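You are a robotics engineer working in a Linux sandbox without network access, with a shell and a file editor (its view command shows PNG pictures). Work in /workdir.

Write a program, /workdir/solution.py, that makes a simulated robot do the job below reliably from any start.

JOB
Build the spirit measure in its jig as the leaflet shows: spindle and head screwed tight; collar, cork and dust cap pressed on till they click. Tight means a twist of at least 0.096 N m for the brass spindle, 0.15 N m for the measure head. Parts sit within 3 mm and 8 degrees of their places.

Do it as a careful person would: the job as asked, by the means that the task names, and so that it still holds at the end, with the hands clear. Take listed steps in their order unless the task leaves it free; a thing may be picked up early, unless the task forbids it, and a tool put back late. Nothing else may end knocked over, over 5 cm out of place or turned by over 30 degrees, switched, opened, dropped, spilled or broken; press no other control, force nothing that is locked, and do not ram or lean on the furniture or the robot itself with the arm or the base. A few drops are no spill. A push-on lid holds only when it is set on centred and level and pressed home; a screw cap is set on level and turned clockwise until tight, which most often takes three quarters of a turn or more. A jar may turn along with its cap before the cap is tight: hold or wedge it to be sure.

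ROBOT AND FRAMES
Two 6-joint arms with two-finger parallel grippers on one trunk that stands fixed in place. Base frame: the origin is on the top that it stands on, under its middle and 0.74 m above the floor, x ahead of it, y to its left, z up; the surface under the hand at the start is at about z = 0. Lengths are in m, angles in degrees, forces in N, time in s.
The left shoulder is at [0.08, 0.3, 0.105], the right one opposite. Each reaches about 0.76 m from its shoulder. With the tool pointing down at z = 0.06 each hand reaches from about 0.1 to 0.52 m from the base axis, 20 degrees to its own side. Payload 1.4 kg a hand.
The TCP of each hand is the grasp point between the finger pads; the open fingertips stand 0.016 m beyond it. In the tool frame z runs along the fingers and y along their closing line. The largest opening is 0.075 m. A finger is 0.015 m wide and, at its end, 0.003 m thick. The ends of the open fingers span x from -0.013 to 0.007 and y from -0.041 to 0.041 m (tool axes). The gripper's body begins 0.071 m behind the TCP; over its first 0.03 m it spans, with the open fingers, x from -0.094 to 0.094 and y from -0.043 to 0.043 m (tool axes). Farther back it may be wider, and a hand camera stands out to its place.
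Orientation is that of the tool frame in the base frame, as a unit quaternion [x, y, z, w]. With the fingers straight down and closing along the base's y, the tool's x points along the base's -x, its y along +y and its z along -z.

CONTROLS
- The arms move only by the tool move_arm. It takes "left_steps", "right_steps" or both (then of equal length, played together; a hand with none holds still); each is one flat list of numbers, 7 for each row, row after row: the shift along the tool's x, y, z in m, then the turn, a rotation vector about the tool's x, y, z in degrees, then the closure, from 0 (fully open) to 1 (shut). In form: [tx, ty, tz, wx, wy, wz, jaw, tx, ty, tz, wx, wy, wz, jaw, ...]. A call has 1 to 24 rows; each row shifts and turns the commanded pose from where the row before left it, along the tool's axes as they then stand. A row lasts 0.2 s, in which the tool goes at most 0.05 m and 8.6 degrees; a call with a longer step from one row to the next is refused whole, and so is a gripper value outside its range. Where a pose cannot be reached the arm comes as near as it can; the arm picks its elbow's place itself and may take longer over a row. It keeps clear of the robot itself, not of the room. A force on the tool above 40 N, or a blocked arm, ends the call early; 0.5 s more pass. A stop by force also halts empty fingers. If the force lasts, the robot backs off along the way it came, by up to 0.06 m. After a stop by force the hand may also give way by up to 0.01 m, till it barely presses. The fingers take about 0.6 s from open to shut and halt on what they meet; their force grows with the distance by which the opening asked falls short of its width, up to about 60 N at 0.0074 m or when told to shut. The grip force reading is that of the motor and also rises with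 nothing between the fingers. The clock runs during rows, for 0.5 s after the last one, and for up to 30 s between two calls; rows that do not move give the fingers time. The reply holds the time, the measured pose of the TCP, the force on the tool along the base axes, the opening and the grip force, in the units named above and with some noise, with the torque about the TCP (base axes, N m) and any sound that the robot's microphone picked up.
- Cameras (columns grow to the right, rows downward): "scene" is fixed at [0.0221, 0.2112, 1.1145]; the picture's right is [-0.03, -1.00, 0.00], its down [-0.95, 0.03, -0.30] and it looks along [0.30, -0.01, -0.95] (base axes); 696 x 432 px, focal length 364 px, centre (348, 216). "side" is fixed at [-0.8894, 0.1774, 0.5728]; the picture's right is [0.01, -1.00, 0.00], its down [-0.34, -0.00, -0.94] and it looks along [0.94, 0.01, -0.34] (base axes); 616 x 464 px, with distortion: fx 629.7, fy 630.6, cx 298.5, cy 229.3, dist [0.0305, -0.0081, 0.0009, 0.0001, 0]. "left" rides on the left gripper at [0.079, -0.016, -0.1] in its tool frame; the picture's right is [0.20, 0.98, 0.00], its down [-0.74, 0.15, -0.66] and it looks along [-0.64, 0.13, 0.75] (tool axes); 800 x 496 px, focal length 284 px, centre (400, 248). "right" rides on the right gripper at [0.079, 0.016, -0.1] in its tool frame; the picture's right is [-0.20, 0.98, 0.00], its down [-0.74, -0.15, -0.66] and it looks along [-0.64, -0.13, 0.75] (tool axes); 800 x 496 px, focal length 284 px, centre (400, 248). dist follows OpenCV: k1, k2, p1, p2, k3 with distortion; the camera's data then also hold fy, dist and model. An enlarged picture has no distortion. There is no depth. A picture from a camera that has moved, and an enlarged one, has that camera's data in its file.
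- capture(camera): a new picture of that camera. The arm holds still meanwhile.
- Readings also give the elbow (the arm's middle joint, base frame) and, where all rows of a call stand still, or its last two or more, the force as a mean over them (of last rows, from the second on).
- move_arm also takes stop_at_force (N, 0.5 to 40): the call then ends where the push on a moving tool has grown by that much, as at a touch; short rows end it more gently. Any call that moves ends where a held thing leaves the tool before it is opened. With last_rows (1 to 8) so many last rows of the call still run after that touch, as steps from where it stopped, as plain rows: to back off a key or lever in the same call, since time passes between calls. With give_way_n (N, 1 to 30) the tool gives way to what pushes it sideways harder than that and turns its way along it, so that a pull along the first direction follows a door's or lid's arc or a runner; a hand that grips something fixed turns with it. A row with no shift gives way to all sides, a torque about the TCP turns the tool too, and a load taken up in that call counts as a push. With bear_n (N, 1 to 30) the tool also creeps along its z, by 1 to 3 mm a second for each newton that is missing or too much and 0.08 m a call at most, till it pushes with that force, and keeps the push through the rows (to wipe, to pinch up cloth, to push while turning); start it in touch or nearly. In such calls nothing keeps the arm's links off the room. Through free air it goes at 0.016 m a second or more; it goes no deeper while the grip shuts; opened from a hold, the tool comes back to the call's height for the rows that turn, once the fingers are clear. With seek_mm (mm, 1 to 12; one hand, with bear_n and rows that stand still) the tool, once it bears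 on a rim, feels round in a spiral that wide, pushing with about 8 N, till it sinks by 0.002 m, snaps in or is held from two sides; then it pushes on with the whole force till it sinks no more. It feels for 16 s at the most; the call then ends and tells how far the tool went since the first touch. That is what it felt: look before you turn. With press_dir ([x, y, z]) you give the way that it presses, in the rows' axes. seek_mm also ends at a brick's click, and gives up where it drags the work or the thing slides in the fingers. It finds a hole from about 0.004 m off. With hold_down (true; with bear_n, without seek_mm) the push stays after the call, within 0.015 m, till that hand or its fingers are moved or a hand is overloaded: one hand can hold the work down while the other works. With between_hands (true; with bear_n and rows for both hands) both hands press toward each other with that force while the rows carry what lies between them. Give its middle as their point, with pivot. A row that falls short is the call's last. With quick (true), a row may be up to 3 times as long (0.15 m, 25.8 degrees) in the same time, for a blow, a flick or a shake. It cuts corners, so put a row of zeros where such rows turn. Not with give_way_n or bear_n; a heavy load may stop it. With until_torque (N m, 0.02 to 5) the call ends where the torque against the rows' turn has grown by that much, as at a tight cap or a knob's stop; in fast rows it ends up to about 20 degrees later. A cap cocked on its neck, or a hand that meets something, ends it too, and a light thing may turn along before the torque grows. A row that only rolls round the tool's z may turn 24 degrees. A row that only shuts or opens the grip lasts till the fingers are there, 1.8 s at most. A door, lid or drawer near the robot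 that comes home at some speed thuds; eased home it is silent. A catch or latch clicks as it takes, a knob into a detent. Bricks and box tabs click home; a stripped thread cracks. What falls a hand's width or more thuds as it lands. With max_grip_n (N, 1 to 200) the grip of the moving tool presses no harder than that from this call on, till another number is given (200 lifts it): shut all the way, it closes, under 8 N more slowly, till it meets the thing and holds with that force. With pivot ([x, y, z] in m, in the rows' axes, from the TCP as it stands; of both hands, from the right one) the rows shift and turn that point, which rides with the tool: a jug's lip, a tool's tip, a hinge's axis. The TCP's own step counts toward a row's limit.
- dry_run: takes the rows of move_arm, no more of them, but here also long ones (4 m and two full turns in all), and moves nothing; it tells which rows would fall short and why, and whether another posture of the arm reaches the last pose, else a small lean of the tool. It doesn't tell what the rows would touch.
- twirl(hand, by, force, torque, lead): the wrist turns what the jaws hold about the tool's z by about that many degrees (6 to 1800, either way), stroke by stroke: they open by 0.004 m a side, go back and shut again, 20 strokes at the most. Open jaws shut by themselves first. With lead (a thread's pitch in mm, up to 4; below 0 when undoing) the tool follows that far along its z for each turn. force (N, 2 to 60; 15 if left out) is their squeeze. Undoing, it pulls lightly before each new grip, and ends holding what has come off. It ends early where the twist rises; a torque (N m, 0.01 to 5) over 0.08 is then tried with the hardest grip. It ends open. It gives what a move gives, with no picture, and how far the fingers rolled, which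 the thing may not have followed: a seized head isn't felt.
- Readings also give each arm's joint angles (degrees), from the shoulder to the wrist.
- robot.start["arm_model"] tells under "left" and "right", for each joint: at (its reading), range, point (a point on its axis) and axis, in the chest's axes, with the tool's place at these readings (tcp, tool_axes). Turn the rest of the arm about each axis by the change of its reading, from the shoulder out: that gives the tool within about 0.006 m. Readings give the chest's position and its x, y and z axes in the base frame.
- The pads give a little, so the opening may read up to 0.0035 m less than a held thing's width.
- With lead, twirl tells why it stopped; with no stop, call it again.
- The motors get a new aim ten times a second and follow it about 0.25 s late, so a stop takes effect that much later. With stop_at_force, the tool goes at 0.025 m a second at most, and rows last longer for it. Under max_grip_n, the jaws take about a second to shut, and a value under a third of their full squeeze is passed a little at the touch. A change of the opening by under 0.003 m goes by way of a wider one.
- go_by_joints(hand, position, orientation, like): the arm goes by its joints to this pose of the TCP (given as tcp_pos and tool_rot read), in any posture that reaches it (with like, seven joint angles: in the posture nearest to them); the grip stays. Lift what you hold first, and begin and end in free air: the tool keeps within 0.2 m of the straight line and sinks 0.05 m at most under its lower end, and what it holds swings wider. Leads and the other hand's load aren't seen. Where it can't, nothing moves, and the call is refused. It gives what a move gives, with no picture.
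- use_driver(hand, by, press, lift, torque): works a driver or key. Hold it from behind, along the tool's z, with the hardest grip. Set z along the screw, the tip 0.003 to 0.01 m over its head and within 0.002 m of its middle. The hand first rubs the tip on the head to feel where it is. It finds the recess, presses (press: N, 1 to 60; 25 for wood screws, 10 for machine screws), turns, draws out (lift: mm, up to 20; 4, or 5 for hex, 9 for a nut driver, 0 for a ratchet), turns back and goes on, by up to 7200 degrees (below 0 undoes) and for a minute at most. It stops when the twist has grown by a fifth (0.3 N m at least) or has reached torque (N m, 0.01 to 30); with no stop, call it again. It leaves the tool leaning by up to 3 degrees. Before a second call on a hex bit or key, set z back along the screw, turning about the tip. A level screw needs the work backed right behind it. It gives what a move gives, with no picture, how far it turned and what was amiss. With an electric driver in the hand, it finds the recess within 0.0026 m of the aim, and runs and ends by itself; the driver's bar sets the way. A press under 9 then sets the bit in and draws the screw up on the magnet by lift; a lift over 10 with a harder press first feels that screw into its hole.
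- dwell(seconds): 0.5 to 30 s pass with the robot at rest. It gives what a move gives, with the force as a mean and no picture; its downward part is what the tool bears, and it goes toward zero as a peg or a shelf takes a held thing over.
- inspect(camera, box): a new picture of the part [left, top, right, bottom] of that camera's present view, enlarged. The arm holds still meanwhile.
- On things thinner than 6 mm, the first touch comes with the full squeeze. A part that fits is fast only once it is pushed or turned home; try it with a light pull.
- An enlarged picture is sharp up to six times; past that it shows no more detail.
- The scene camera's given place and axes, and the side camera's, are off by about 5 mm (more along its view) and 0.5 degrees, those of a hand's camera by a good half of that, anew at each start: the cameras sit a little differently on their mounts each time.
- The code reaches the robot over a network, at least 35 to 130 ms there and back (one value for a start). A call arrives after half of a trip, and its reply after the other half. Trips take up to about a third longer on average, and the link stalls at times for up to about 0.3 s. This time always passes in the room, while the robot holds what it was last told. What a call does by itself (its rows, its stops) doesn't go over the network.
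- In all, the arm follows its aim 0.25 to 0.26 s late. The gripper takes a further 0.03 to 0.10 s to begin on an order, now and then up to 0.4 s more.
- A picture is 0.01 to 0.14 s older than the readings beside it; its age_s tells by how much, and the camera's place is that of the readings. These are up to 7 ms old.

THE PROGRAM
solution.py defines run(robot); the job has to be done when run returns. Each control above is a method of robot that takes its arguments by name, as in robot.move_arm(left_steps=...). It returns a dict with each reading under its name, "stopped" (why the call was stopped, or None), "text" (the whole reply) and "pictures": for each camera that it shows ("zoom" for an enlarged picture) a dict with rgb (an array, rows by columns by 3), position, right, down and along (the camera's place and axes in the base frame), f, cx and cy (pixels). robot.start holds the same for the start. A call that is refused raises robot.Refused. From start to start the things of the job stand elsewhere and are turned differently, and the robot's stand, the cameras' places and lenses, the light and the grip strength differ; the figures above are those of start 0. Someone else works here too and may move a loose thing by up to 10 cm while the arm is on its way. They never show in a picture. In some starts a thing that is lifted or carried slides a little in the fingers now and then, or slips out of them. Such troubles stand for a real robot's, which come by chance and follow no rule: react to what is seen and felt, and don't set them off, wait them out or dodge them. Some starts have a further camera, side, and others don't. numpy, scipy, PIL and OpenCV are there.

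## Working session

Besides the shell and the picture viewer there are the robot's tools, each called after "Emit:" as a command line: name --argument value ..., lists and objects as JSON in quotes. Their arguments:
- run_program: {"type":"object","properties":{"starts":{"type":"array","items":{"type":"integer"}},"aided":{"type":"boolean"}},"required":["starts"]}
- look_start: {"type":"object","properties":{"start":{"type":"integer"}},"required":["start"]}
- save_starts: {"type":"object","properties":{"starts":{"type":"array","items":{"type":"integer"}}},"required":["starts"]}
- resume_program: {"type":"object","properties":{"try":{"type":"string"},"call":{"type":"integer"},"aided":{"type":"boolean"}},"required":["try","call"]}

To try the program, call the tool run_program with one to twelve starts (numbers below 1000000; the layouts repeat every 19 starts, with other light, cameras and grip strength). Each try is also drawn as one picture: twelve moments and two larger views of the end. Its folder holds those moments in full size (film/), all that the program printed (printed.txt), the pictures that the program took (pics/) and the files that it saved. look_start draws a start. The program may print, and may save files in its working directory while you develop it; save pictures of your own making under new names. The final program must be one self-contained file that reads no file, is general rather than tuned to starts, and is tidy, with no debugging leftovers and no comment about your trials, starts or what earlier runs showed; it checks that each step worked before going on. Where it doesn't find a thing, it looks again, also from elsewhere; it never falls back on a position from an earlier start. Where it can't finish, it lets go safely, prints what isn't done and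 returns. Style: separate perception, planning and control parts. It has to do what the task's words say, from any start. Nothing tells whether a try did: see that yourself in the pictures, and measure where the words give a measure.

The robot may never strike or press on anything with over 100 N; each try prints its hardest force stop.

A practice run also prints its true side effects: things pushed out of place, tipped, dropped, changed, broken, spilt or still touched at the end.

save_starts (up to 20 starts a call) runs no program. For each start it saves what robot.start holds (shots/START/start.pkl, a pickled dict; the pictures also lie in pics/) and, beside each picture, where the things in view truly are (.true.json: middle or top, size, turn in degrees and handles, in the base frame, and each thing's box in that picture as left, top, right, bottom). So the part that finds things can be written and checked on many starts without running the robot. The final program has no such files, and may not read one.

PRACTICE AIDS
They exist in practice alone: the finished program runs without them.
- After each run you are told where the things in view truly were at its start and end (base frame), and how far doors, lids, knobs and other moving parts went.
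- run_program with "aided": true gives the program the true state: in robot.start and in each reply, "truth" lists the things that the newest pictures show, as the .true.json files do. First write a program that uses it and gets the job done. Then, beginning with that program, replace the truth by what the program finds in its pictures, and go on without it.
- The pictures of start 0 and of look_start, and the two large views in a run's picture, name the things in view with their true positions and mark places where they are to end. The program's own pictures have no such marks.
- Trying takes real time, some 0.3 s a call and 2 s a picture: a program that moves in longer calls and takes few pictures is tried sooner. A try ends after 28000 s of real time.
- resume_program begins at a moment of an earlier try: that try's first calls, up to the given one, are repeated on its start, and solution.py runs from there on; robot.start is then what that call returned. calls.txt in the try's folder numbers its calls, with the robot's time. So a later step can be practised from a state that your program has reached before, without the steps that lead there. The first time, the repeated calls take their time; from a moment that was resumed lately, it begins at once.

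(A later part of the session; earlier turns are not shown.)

```bash
cd /workdir && cat sol/c_things.py sol/i_carry.py
```

```text
def ring(material, inner, outer, height, bevel, inner_bevel):
    return Shape([(r, z, material) for r, z in (
        (inner + inner_bevel, 0), (outer - bevel, 0), (outer, bevel), (outer, height - bevel),
        (outer - bevel, height), (inner + inner_bevel, height), (inner, height - inner_bevel),
        (inner, inner_bevel))])


def faces(material, *corners):
    return [(r, z, material) for r, z in corners]


SHAPES = {
    'push bar': Shape(faces('black', (0, 0), (11.2, 0), (12, .8), (12, 13.2), (11.2, 14))
                      + faces('steel', (6.5, 14), (6.5, 39.3), (5.8, 40), (2.9, 40), (2.9, 48.2), (2.1, 49), (0, 49)),
                      bar=(46, 5, 0, 8)),
    'return spring': Shape(faces('steel', (8, .2), (8.6, .2), (9.4, 1.2), (9.4, 16.8), (8.6, 17.8), (8, 17.8),
                                 (7.2, 16.8), (7.2, 1.2)), roughness=0.35),
    'chrome housing': Shape(faces('chrome', (7.1, 0), (23, 0), (24, 1), (24, 6.6), (24, 19.85), (22.85, 21),
                                  (21.65, 21), (20.65, 20), (20.65, 7.9), (8.1, 7.9), (7.1, 6.9)),
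                            creases=(0, 3, 4, 6, 7, 8, 9, 10)),
    'brass spindle': Shape(faces('brass', (0, 0), (8.2, 0), (9, .8), (9, 9.2), (8.2, 10), (6, 10), (6, 43.2),
                                 (5.2, 44), (2.9, 44), (2.9, 52.2), (2.1, 53), (0, 53))),
    'red seal': ring('red', 14, 20, 5, .7, 1.2),
    'sight tube': ring('glass', 17.6, 20, 34, .7, .2),
    'green seal': ring('green', 6.7, 20, 5, .8, 1.1),
    'measure head': Shape(faces('black', (0, 0), (21.2, 0), (22, .8), (22, 11.2), (21.2, 12), (9, 12), (9, 23.4),
                                (8.2, 24.2), (6.5, 24.2), (6.5, 51.6), (5.9, 52.2))
                          + faces('steel', (5, 52.2), (5, 61.4), (4.4, 62), (0, 62))),
    'copper collar': ring('copper', 9.65, 19, 12, 1, .9),
    'tapered cork': Shape(faces('cork', (7.1, 0), (11.4, 0), (12, .6), (10, 27.4), (9.4, 28), (7.1, 28))),
    'dust cap': Shape(faces('yellow', (0, 9.5), (5.1, 9.5), (5.1, 0), (7.4, 0), (8, .6), (8, 13.2), (7.2, 14), (0, 14)),
                      creases=(2,)),
}
SEALS = ('red seal', 'green seal')
REVERSIBLE = ('return spring', 'sight tube', 'copper collar', *SEALS)
# The leans, in degrees, in which the parts can come to rest once they have fallen over.
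FALLEN = {'push bar': (102,), 'return spring': (90,), 'chrome housing': (90, 180), 'brass spindle': (95,),
          'red seal': (), 'sight tube': (90,), 'green seal': (), 'measure head': (90, 109), 'copper collar': (90,),
          'tapered cork': (94, 180), 'dust cap': (90, 180)}
REST_HALF, REST_HEIGHT = np.array([77, 32]) * MM, 12 * MM


@dataclass(frozen=True)
class Step:
    """How one part goes into the jig. Heights are those of its foot over the table, in mm."""
    action: str
    guide: str            # the part whose axis it follows
    entry: float          # where it first meets a close fit
    depth: float          # how far below that it has surely gone in
    seat: float
    grip: float           # the fingertips' height over its foot
    tilts: tuple          # of the tool, in degrees, best first
    turns: float = 0.0    # from the start of its thread to its seat
    twist: float = 0.0    # that makes it tight, in N m
    squeeze: float = 0.0  # for screwing it in or pressing it on, in N


STEPS = {
    'push bar': Step('set', 'jig', 31.3, 5, 20, 18, (10, 0, 20, 28, 35)),
    'return spring': Step('set', 'push bar', 60, 5, 34, 4, (10, 0, 20, 28, 35)),
    'chrome housing': Step('set', 'push bar', 60, 4.5, 52, 5, (10, 0, 20, 28, 35)),
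    'brass spindle': Step('screw', 'push bar', 69, 1.5, 60, 22, (12, 5, 20, 27), 6, 0.096, 60),
    'red seal': Step('let in', 'chrome housing', 73, 0, 60, 1.0, (10, 20, 0, 28, 35)),
    'sight tube': Step('set', 'chrome housing', 73, 4.5, 64.6, 14, (10, 0, 20, 28, 35)),
    'green seal': Step('set', 'brass spindle', 104, 2.8, 98.6, 1.0, (10, 20, 0, 28, 35)),
    'measure head': Step('screw', 'brass spindle', 113, 2.8, 104.7, 3.5, (12, 18, 6, 24, 30, 36), 3, 0.15, 40),
    'copper collar': Step('press', 'measure head', 128.7, 5, 117.5, 3.5, (12, 18, 24, 30, 36), squeeze=38),
    'tapered cork': Step('press', 'measure head', 156.7, 5, 129.5, 5, (12, 18, 24, 30, 36), squeeze=38),
    'dust cap': Step('press', 'measure head', 166.7, 4.5, 157.5, 4, (12, 18, 24, 30, 36), squeeze=38),
}
PITCH = 1 * MM


class Jig:
    """The jig: a rounded plate with four bolts, and a block with four lugs and the pin on it."""
    roughness = 0.05 * MM
    HALF = np.array([65, 40]) * MM
    THICKNESS = 6 * MM
    ROUNDING = 1.9 * MM
    BOLT = np.array([55.1, 30.05, 9.1]) * MM
    BOLT_RADIUS = 5.1 * MM
    BLOCK = np.array([42, 15, 20.25]) * MM
    LUG_X = np.array([27.15, 36.85]) * MM
    LUG_Y = np.array([5.6, 7.3, 11.85]) * MM
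    LUG_Z = np.array([27.5, 30]) * MM
    PIN = np.array([4, 2.8, 30.1, 31.25]) * MM
    TOP = 31 * MM
    LEDGES = np.array([(33, 0, 30), (-33, 0, 30), (0, 30, 6), (0, -30, 6)]) * MM    # where a part can come to rest

    def __init__(self, near_edges=False):
        """The plate's near edges merge with its shadow, so they are left out unless asked for."""
        self.near_edges, level = near_edges, self.BLOCK[2]
        corners = [np.array([x, y, 1]) for x in (-1, 1) for y in (-1, 1)]
        hexagon = np.array([rot_z(k * np.pi / 3)[:, 0] for k in range(6)]) * self.BOLT_RADIUS
        self.bolts = [Prism(hexagon + self.BOLT * c, UP * (self.THICKNESS - self.BOLT[2])) for c in corners]
        (inner, bevel, outer), (shoulder, top) = self.LUG_Y, self.LUG_Z
        section = np.array([(self.LUG_X[0], y, z) for y, z in (
            (inner, level), (outer, level), (outer, top), (bevel, top), (inner, shoulder))])
        self.lugs = [Prism(section * c, c * [np.ptp(self.LUG_X), 0, 0]) for c in corners]
        radius, tip, shoulder, top = self.PIN / MM
        foot = level / MM
        self.pin = Shape(faces('steel', (0, foot), (radius, foot), (radius, shoulder), (tip, top), (0, top)))

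    def contains(self, points):
        x, y, z = np.moveaxis(points, -1, 0)
        x, y, margin = abs(x), abs(y), 0.3 * MM
        block = (x < self.BLOCK[0]) & (y < self.BLOCK[1]) & (z < self.BLOCK[2] - margin)
        lug = ((x > self.LUG_X[0] + margin) & (x < self.LUG_X[1] - margin) & (y < self.LUG_Y[2] - margin)
               & (z < self.LUG_Z[1] - margin) & (y - margin > np.interp(z, self.LUG_Z, self.LUG_Y[:2])))
        return block | lug | self.pin.contains(points)

    def outline(self, eye, spacing=1.0 * MM):
        pieces = [self.pin.outline(eye, 0.6 * spacing)]
        for k in range(4):
            out = rot_z(k * np.pi / 2)[:, 0]
            along, distance, half = np.cross(UP, out), self.HALF[k % 2], self.HALF[1 - k % 2] - 3 * MM
            near = eye @ out > distance
            core = out * (distance - self.ROUNDING) + UP * (self.ROUNDING if near else self.THICKNESS - self.ROUNDING)
            normal = unit(np.cross(along, eye - core))
            normal *= np.sign(normal @ out)
            middle = core + normal * self.ROUNDING
            if self.near_edges or not near:
                pieces.append(segment(middle - along * half, middle + along * half, normal, int(half / spacing)))
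        for bolt in self.bolts:
            pieces += bolt.edges(eye, 1.5 * spacing)
        for lug in self.lugs:
            pieces += lug.edges(eye, 2.0 * spacing, creases=True)
        return [np.vstack(column) for column in zip(*pieces)]


class Fingers:
    """The two finger blades in the tool frame, for a given opening."""
    EDGE = 6.5 * MM
    TIP = 14.5 * MM
    BACK = np.array([0, 27.1, 45, 58, 67, 72, 82]) * MM
    WIDTH = np.array([13.6, 36.5, 52, 75, 108, 108, 108]) * MM
    THICKNESS = np.array([3.03, 7.75, 15.2, 20.6, 24.3, 26.4, 30]) * MM

    def __init__(self, opening):
        self.half = opening / 2

    def contains(self, points, margin=0.8 * MM):
        back, across, out = self.TIP - points[..., 2], self.EDGE - points[..., 0], abs(points[..., 1]) - self.half
        return ((back > -margin) & (across > -margin) & (out > -margin)
                & (across < np.interp(back, self.BACK, self.WIDTH) + 3 * margin)
                & (out < np.interp(back, self.BACK, self.THICKNESS) + margin))


class FingerEdges(Fingers):
    """Those edges of the blades that the hand's own camera sees against the room."""
    roughness = 0.01 * MM

    def contains(self, points, margin=0.0):
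        return np.zeros(points.shape[:-1], bool)

    def outline(self, eye, spacing=1.0 * MM):
        pieces = []
        for side in (-1, 1):
            def point(across, out, back):
                return np.array([self.EDGE - across, side * (self.half + out), self.TIP - back])
            outward = np.array([0, side, 0.0])
            ridge = [point(0, self.THICKNESS[k], self.BACK[k]) for k in range(3)]
            heel = point(self.WIDTH[0], 0, 0)
            pieces += [segment(ridge[0], ridge[1], outward, 20), segment(ridge[1], ridge[2], outward, 14),
                       segment(heel, point(43 * MM, 1.3 * MM, 35 * MM), -outward, 20),
                       segment(point(3 * MM, 0, 0), point(11 * MM, 0, 0), -outward, 8),
                       segment(point(0, 0.8 * MM, 0), point(0, 2.2 * MM, 0), UP, 4)]
        return [np.vstack(column) for column in zip(*pieces)]


class Group:
    """Several (shape, pose) bodies taken as one rigid body."""
    bar = None

    def __init__(self, bodies, roughness=0.05 * MM):
        self.bodies, self.roughness = list(bodies), roughness

    def contains(self, points):
        return np.any([shape.contains(apply(inverse(pose), points)) for shape, pose in self.bodies], 0)

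    def outline(self, eye, spacing=1.0 * MM):
        pieces = []
        for shape, pose in self.bodies:
            points, tangents, outward = shape.outline(apply(inverse(pose), eye), spacing)
            pieces.append((apply(pose, points), tangents @ pose[:3, :3].T, outward @ pose[:3, :3].T))
        return [np.vstack(column) for column in zip(*pieces)]


# ======================================================================================
# The arms' kinematics. Joints: yaw, shoulder, elbow, wrist pitch, wrist yaw, roll.
# ======================================================================================

SIDES = {'left': 1.0, 'right': -1.0}
LINKS = np.array([[0.02, 0, 0], [0, 0, 0.264], [-0.06, 0, 0.245], [0, 0, 0.0736], [0, 0, 0], [0.044, 0, 0.1667]])
TURNS = (rot_z, rot_y, rot_y, rot_y, rot_x, rot_z)
AXES = (2, 1, 1, 1, 0, 2)
LOWEST = np.array([-143, -83, 22, -84, -84, -113]) * DEG
HIGHEST = np.array([143, 113, 170, 84, 84, 113]) * DEG
STRETCHED = 45 * DEG    # below this angle of the elbow, small moves of the tool take large ones of the joints
MASSES = np.array([0, 1.24, 0.85, 0.46, 0.35, 0.9])
MASS_CENTRES = np.array([[0, 0, 0], [0, 0, 0.13], [-0.055, 0, 0.12], [-0.02, 0, 0.06], [0, 0, 0], [0.01, 0, 0.08]])
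STIFFNESS = np.array([80, 80, 80, 10, 10, 10.0])
FULL_OPENING = 75 * MM
FINGERTIP = 16 * MM


def arm_base(hand):
    return np.array([0.06, 0.3 * SIDES[hand], 0.105])


def tool_pose(position, heading, tilt):
    """A pose whose fingers close level and lean from straight down toward the heading."""
    return frame(rot_z(heading) @ rot_y(np.pi - tilt), position)


def heading_and_tilt(pose):
    heading = np.arctan2(-pose[0, 1], pose[1, 1])
    return heading, np.arctan2(pose[:3, 2] @ rot_z(heading)[:, 0], -pose[2, 2])


class Chain:
    """An arm at given joint angles: its joints' places and axes, and the tool's pose."""

    def __init__(self, hand, joints, shift=0.0):
        rotation, point = np.eye(3), arm_base(hand) + shift
        self.points, self.axes, self.centres = np.zeros((3, 6, 3))
        for k in range(6):
            rotation = rotation @ TURNS[k](joints[k])
            self.points[k], self.axes[k] = point, rotation[:, AXES[k]]
            self.centres[k] = point + rotation @ MASS_CENTRES[k]
            point = point + rotation @ LINKS[k]
        self.tool = frame(rotation, point)

    def jacobian(self, point=None):
        point = self.tool[:3, 3] if point is None else point
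        return np.hstack([np.cross(self.axes, point - self.points), self.axes]).T

    def gravity_torques(self):
        mass = np.cumsum(MASSES[::-1])[::-1, None]
        moment = np.cumsum((MASSES[:, None] * self.centres)[::-1], 0)[::-1]
        return (np.cross(moment - mass * self.points, -9.81 * UP) * self.axes).sum(1)


def joints_for(hand, pose):
    """The joint angles that put the tool at the pose, or None if it is too far or too near."""
    wrist = pose[:3, 3] - pose[:3, :3] @ LINKS[5] - arm_base(hand)
    yaw = np.arctan2(wrist[1], wrist[0])
    turn = rot_z(-yaw) @ pose[:3, :3]
    pitch = np.arctan2(turn[0, 2], turn[2, 2]) % (2 * np.pi)
    x = np.hypot(wrist[0], wrist[1]) - LINKS[0, 0] - LINKS[3, 2] * np.sin(pitch)
    z = wrist[2] - LINKS[3, 2] * np.cos(pitch)
    upper, fore = LINKS[1, 2], np.linalg.norm(LINKS[2])
    cosine = (x * x + z * z - upper ** 2 - fore ** 2) / (2 * upper * fore)
    if abs(cosine) > 1:
        return None
    bend = np.arccos(cosine)
    shoulder = np.arctan2(x, z) - np.arctan2(fore * np.sin(bend), upper + fore * cosine)
    elbow = bend + np.arctan2(-LINKS[2, 0], LINKS[2, 2])
    return np.array([yaw, shoulder, elbow, pitch - shoulder - elbow, -np.arcsin(turn[1, 2]),
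                     np.arctan2(turn[1, 0], turn[1, 1])])


def read_pose(hand, reading):
    return frame(Rotation.from_quat(reading[hand + '_tool_rot']).as_matrix(), reading[hand + '_tcp_pos'])


def joints_near(hand, joints, pose, doubt):
    """Joint angles that are known within a doubt, sharpened by the tool's pose."""
    chain, weights = Chain(hand, joints), np.repeat([1 / (0.1 * MM), 1 / 6e-4], 3)
    miss = np.r_[pose[:3, 3] - chain.tool[:3, 3], untwist(pose @ inverse(chain.tool))[3:]]
    system = np.vstack([chain.jacobian() * weights[:, None], np.eye(6) / doubt])
    return joints + np.linalg.lstsq(system, np.r_[miss * weights, np.zeros(6)], rcond=None)[0]


def read_joints(hand, reading):
    q, side = np.radians(reading[hand + '_joint angles']), SIDES[hand]
    joints = np.array([-side * q[0], q[1], q[3], q[4], -side * (q[5] - np.pi / 2), -side * q[6]])
    return joints_near(hand, joints, read_pose(hand, reading), 0.03 * DEG)

RANK_COST = 0.7    # of each step down in the order of the ways to let a part go


def stack_top(room):
    return max([Jig.TOP] + [pose[2, 3] + SHAPES[name].height for name, pose in room.built.items()])


def grasp_pose(part, heading, tilt, grip):
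    """The tool's pose on a standing part, with the pads' lowest corner at the grip's height over its foot.

    The more the tool tilts, the nearer to that corner the pads take the part.
    """
    edge = Fingers.EDGE if tilt >= 0 else Fingers.EDGE - Fingers.WIDTH[0]
    corner = part[:3, 3] + UP * grip - rot_z(heading)[:, 0] * edge * max(0.0, 1 - abs(tilt) / (45 * DEG))
    return tool_pose(corner, heading, tilt) @ frame(None, (-edge, 0, -FINGERTIP))
< truncated lines 296-358 >
... its middle, or by its ends if the fingers close along its axis.
    """
    shape, by_ends = SHAPES[name], held_by_ends(inverse(tool_pose(np.zeros(3), heading, tilt)) @ part)
    along = 0.0 if stands(part) else (0.5 if by_ends else 0.55) * shape.height
    if not stands(part):
        grip = max(grip, 1.5 * MM - apply(part, UP * along)[2])
    grasp = Grasp(hand, part, heading, tilt, grip, along, shape.height if by_ends else shape.width_above(along + grip))
    pose, spheres = grasp.pose, hand_spheres(hand, wide_opening(grasp.width))
    ignore = (name, *room.under(shape.middle(part)))
    clearance = room.clearance(hand, pose, spheres, ignore, leeway=leeway)
    if clearance < 3 * MM or room.distances(moved_spheres(pose, hand_spheres(hand, grasp.width)), ignore).min() < 0:
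        return None
    rise = max(shape.height - along - grip + 18 * MM, 68 * MM - apply(pose, UP * FINGERTIP)[2], 35 * MM)
    on_stack = np.linalg.norm((part - room.jig)[:2, 3]) < shape.radius
    if on_stack:
        rise = max(rise, stack_top(room) + 12 * MM - shape.lowest(part))
    options = []
    for slant in [0.0] if on_stack else dict.fromkeys((0.0, tilt / 2, tilt)):
        retreat = (UP - rot_z(heading)[:, 0] * np.tan(slant)) * rise
        retreat *= min(1, 0.1 / np.linalg.norm(retreat))
        least = min(room.clearance(hand, shifted(pose, retreat * share), spheres, ignore, leeway=leeway)
                    for share in (.25, .5, 1))
        if least >= 3 * MM:
            tight = max(0, 1 - min(least, clearance) / (20 * MM))
            stretch = max(0, STRETCHED - room.calibration.motor_joints(hand, shifted(pose, retreat))[2])
            options.append((3 * tight ** 2 + abs(slant) + 4 * stretch, retreat))
            if not stretch:
                break
    if not options:
        return None
    grasp.cost, grasp.retreat = min(options, key=lambda option: option[0])
    grasp.cost += posture_cost(room, hand, pose) + mishap_cost(room, pose)
    return grasp


def grasps(room, hand, name, part, tilt, grip, thorough=False):
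    """All grasps of a standing part with that tilt and height of the fingertips, best first."""
    bearing = stance_of(hand, part)[1]
    found = (plan_grasp(room, hand, name, part, bearing + turn * DEG, tilt, grip, room.LEEWAY * thorough)
             for turn in range(-90, 91, 5 if thorough else 15))
    return sorted((grasp for grasp in found if grasp), key=lambda grasp: grasp.cost)


@dataclass
class Fitting:
    """The yaw at which a held part goes down the jig's axis, and how far it can be turned from there."""
    yaw: float
    stroke: float
    cost: float


def plan_fitting(room, hand, name, held):
    """The best way to bring a part that is held so into the jig, or None."""
    step, spheres = STEPS[name], hand_spheres(hand, wide_opening(usual_width(name)))

    def cost_at(yaw):
        poses = [upright(room.jig[:3, 3] + UP * height, yaw) @ inverse(held)
                 for height in (stack_top(room) + 14 * MM, step.seat * MM)]
        clearance = min(room.clearance(hand, pose, spheres, ('jig', name, *room.built)) for pose in poses)
        if clearance < 8 * MM:
            return np.inf
        return posture_cost(room, hand, poses[0]) + 3 * max(0, 1 - clearance / (25 * MM)) ** 2

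    ahead = stance_of(hand, room.jig)[1] - heading_and_tilt(inverse(held))[0]
    if step.action == 'screw':
        yaws = ahead + np.arange(-90, 91, 15) * DEG
        costs = [cost_at(yaw) for yaw in yaws]
        options = [Fitting(yaws[j], yaws[j] - yaws[i], max(costs[i:j + 1]) / 4 + 3 / (yaws[j] - yaws[i]) - 1.3)
                   for i in range(len(yaws)) for j in range(i + 4, len(yaws))]
    elif SHAPES[name].bar is not None:
        options = [Fitting(yaw, 0.0, cost_at(yaw)) for yaw in yaw_of(room.jig) + np.array([0, np.pi])]
    else:
        options = [Fitting(yaw, 0.0, cost_at(yaw)) for yaw in ahead + np.arange(-60, 61, 20) * DEG]
    return min((option for option in options if option.cost < np.inf), key=lambda option: option.cost, default=None)


def usual_holds(name, tilt):
    """How a part may sit in the tool frame when it is taken for the jig with that tilt."""
    turns = (0,) if SHAPES[name].bar is None else (0, 45, 90, 135)
    return [inverse(grasp_pose(np.eye(4), turn * DEG, tilt, STEPS[name].grip * MM)) for turn in turns]


def workable_holds(room, name, hands):
    """(hand, tilt, hold) with which a part can go into the jig; the nearer hand and the best tilts come first."""
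    for hand in sorted(hands, key=lambda hand: reach_to(hand, room.jig[:3, 3])):
        for tilt in np.array(STEPS[name].tilts) * DEG:
            held = next((held for held in usual_holds(name, tilt) if plan_fitting(room, hand, name, held)), None)
            if held is not None:
                yield hand, tilt, held


def plan_direct(room, name, part, ways):
    """The best grasp from which the part can go straight into the jig, or None. ways lists (hand, tilt)."""
    options, step = [], STEPS[name]
    for hand, tilt in ways:
        found = grasps(room, hand, name, part, tilt, step.grip * MM)
        for grasp in found[:1] if SHAPES[name].bar is None else found:
            fitting = plan_fitting(room, hand, name, grasp.held)
            if fitting is not None:
                rank = step.tilts.index(round(tilt / DEG))
                options.append((grasp.cost + fitting.cost + 0.4 * rank + 3 * reach_to(hand, room.jig[:3, 3]), grasp))
    return min(options, key=lambda option: option[0], default=(0, None))[1]


def put_downs(room, name, hand, tilt, grip, dislike, each=1):
    """Ways to put a part down near the jig and clear of everything, at the least disliked spots first."""
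    spots = disc(0.03, room.jig[:3, 3], 0.36)
    spots = spots[spots[:, 0] > 0.1]
    spots = spots[np.argsort(dislike(spots))]
    margins = room.distances(np.c_[spots + UP * 5 * MM, np.full(len(spots), SHAPES[name].extent)], (name,))
    for margin in (45 * MM, 25 * MM, 15 * MM):
        for spot in spots[margins > margin][:25]:
            yield from grasps(room, hand, name, upright(spot), tilt, grip)[:each]


def reach_to(hand, spots):
    return np.linalg.norm((spots - arm_base(hand))[..., :2], axis=-1)


def lowest_grip(tilt):
    """The least height of the fingertips at which the tilted hand and its camera clear the table."""
    spheres = moved_spheres(grasp_pose(np.eye(4), 0, tilt, 0), hand_spheres('left', 0))
    return (spheres[:, 3] - spheres[:, 2])[spheres[:, 3] > 7 * MM].max() + 2 * MM


def tip_height(tool):
    """The height of the fingertips' lowest corner."""
    return apply(tool, [(Fingers.EDGE - x, 0, FINGERTIP) for x in (0, Fingers.WIDTH[0])])[:, 2].min()


def release_pose(name, held, heading, tilt, spot=(0, 0, 0)):
    """The tool's pose in which the held part, or else the fingertips, come down on the table over the spot."""
    shape, tool = SHAPES[name], tool_pose(np.zeros(3), heading, tilt)
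    lowest = min(shape.lowest(tool @ held), tip_height(tool) - 0.5 * MM)
    return shifted(tool, spot - np.r_[shape.middle(tool @ held)[:2], lowest])


def releases(name, held):
    """(rank, tilt, height of the fingertips) with which a held part can be let go, best first.

    Below rank 10 it then stands, perhaps after rocking; from there on it lies on its side.
    """
    level = heading_and_tilt(inverse(held))[1]
    if held_by_ends(held):
        tilts = dict(enumerate(np.array([0, 20, 40]) * DEG, 15))
    else:
        aims = {0: level, 10: level - np.sign(level) * np.pi / 2} if FALLEN[name] else {0: level}
        tilts = {first + k: aim - np.clip(aim, -short, short)
                 for first, aim in aims.items() for k, short in enumerate(np.array([0, 5, 10, 15]) * DEG)}
    for rank, tilt in tilts.items():
        grip = tip_height(release_pose(name, held, 0.0, tilt))
        if abs(tilt) < 75 * DEG and grip > lowest_grip(tilt):
            yield rank, tilt, grip


def righting_headings(name, part, hand, thorough):
    """The headings for taking a fallen part. A thorough search also takes it aslant or by its ends."""
    shape, axis = SHAPES[name], part[:3, 2]
    if abs(axis[2]) > np.cos(20 * DEG):
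        return stance_of(hand, part)[1] + np.arange(-90, 91, 15 if thorough else 30) * DEG
    by_ends = thorough and abs(axis[2]) < 0.5 and shape.bar is None and wide_opening(shape.height) < FULL_OPENING
    turns = np.add.outer(np.arange(0, 360, 90 if by_ends else 180), [0, -20, 20] if thorough else [0])
    return np.arctan2(axis[1], axis[0]) + turns.ravel() * DEG


def righting_grasps(room, name, part, hand, thorough=False):
    """The grasps of a part that has fallen, each with the rank of the best way to let it go again."""
    ends = [part, turned_over(name, part)] if name in REVERSIBLE and lean_of(part) > 60 * DEG else [part]
    headings, tilts = righting_headings(name, part, hand, thorough), np.arange(-44, 73 if thorough else 61, 4) * DEG
    for end, heading, tilt, grip in product(ends, headings, tilts, (-5 * MM, -2 * MM, 2 * MM)[:2 + thorough]):
        grasp = plan_grasp(room, hand, name, end, heading, tilt, grip, room.LEEWAY * thorough)
        if grasp is not None:
            for rank, _, _ in islice(releases(name, centred(SHAPES[name], grasp.held)), 1):
                yield rank, grasp


def righting_cost(grasp):
    """Grows as a fallen part is taken high, aslant, or with the tool far from its axis."""
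    aslant = min(abs(grasp.held[1, 2]), np.hypot(*grasp.held[::2, 2]))
    level = 0.0 if held_by_ends(grasp.held) else heading_and_tilt(inverse(grasp.held))[1]
    return grasp.cost + 100 * grasp.grip + 3 * aslant + level ** 2


def plan_righting(room, name, hands):
    """The grasp of a fallen part that best leads to its standing again."""
    for thorough in (False, True):
        options = []
        for hand in hands:
            found = list(righting_grasps(room, name, room.loose[name], hand, thorough))
            for _, grasp in sorted(found, key=lambda option: RANK_COST * option[0] + righting_cost(option[1]))[:4]:
                with suppress(Failure):
                    put = plan_put_down(room, name, hand, centred(SHAPES[name], grasp.held))
                    options.append((righting_cost(grasp) + put.cost, grasp))
        if options:
            return min(options, key=lambda option: option[0])[1]
    raise Failure(f'no hand can take the {name} as it lies')


def plan_put_down(room, name, hand, held):
    """A way to put the held part down: upright, or else on its side so that it can be stood up next."""
    for rank, tilt, grip in releases(name, held):
        ways = put_downs(room, name, hand, tilt, grip, lambda spots: abs(reach_to(hand, spots) - 0.3), 13)
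        for put in islice(ways, 26):
            part = release_pose(name, held, put.heading, tilt, put.part[:3, 3]) @ held
            if rank < 10 or any(rank < 3 for rank, _ in righting_grasps(room, name, part, hand)):
                put.cost += RANK_COST * rank
                return put
    raise Failure(f'there is no place to put the {name} down')


def grip_heights(name, part, tilt):
    """The heights at which the fingertips hold a standing part well while the hand clears the table."""
    shape, lowest = SHAPES[name], max(STEPS[name].grip * MM, lowest_grip(tilt) - part[2, 3])
    return [grip for grip in np.arange(lowest, shape.height - 3.6 * MM, 4 * MM)
            if shape.width_above(grip + 3.3 * MM) > shape.width_above(grip) - 4 * MM]


def relay_grasps(room, name, part, hands, thorough):
    """Grasps of a loose part at any tilt. A thorough search tries all heights, more headings and less margin."""
    tilts = [-10, 0, 10, 20, 30, 40, 46, 52, 58, 63] + [-30, -20, 49, 51, 53, 55, 60, 66, 68, 70, 72] * thorough
    found = []
    for hand in hands:
        for tilt in np.array(tilts) * DEG:
            for grip in grip_heights(name, part, tilt)[:None if thorough else 2]:
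                found += grasps(room, hand, name, part, tilt, grip, thorough)[:1]
    return sorted(found, key=lambda grasp: grasp.cost + 2 * grasp.tilt ** 2 + 20 * grasp.grip)


def plan_relay(room, name, take, ways):
    """A way to put the part down, once it is taken so, at a place from which it can go into the jig; or None."""
    def dislike(spots):
        return (abs(reach_to(take.hand, spots) - 0.3 - 0.25 * take.tilt) + 2 * abs(reach_to(ways[0][0], spots) - 0.3)
                + 0.3 * np.linalg.norm(spots - take.part[:3, 3], axis=1))

    for put in put_downs(room, name, take.hand, take.tilt, take.grip, dislike):
        part = upright(put.part[:3, 3], yaw_of(take.part) + put.heading - take.heading)
        if plan_direct(room, name, part, ways):
            return put
    return None


def plan_transfer(room, name, hands):
    """A grasp of a loose part, and one for putting it down on the way if it cannot go straight into the jig.

    A part that seems to be just too far or too near gets the benefit of the doubt, till the hand sees it close up.
    """
    part, ways = room.loose[name], [way[:2] for way in workable_holds(room, name, hands)]
    best_tilts = list(dict.fromkeys(tilt for _, tilt in ways))[:4 if STEPS[name].action == 'press' else 3]
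    ways = [(hand, tilt) for hand, tilt in ways if tilt in best_tilts]
    take = plan_direct(room, name, part, ways)
    if take is not None:
        return take, None
    nearest = min(hands, key=lambda hand: reach_to(hand, part[:3, 3]))
    outward = unit((part[:3, 3] - arm_base(nearest)) * [1, 1, 0]) * np.sign(0.3 - reach_to(nearest, part[:3, 3]))
    for thorough, benefit in ((False, 0), (True, 0), (True, 10 * MM), (True, 22 * MM)) if ways else ():
        for take in relay_grasps(room, name, shifted(part, outward * benefit), hands, thorough)[:12]:
            put = plan_relay(room, name, take, ways)
            if put is not None:
                return take, put
    raise Failure(f'no hand can bring the {name} to the jig')


def plan_retake(room, name, hands):
    """The hand that can best work on a part in the jig, and how it would hold it."""
    for hand, _, held in workable_holds(room, name, hands):
        return hand, held
    raise Failure(f'no hand can reach the {name} in the jig')


def plan_inspection(room, name, part, hands):
    """A hand and a pose from which its camera has a good look at a part that lies so."""
    shape, options = SHAPES[name], []
    points, others = apply(part, shape.skin()[0]), room.bodies_near(shape.middle(part), (name,))
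    for hand in hands:
        for pose in viewing_poses(room, hand, shape.middle(part), (.11, .15, .2)):
            eye = apply(pose, [.079, 0, -.1])
            cost = 6 * (1 - unhidden(points, eye, others).mean()) + 12 * np.linalg.norm(eye - shape.middle(part))
            options.append((cost + posture_cost(room, hand, pose) + mishap_cost(room, pose), hand, pose))
    if not options:
        raise Failure(f'no hand gets a good look at the {name}')
    return min(options, key=lambda option: option[0])[1:]
```

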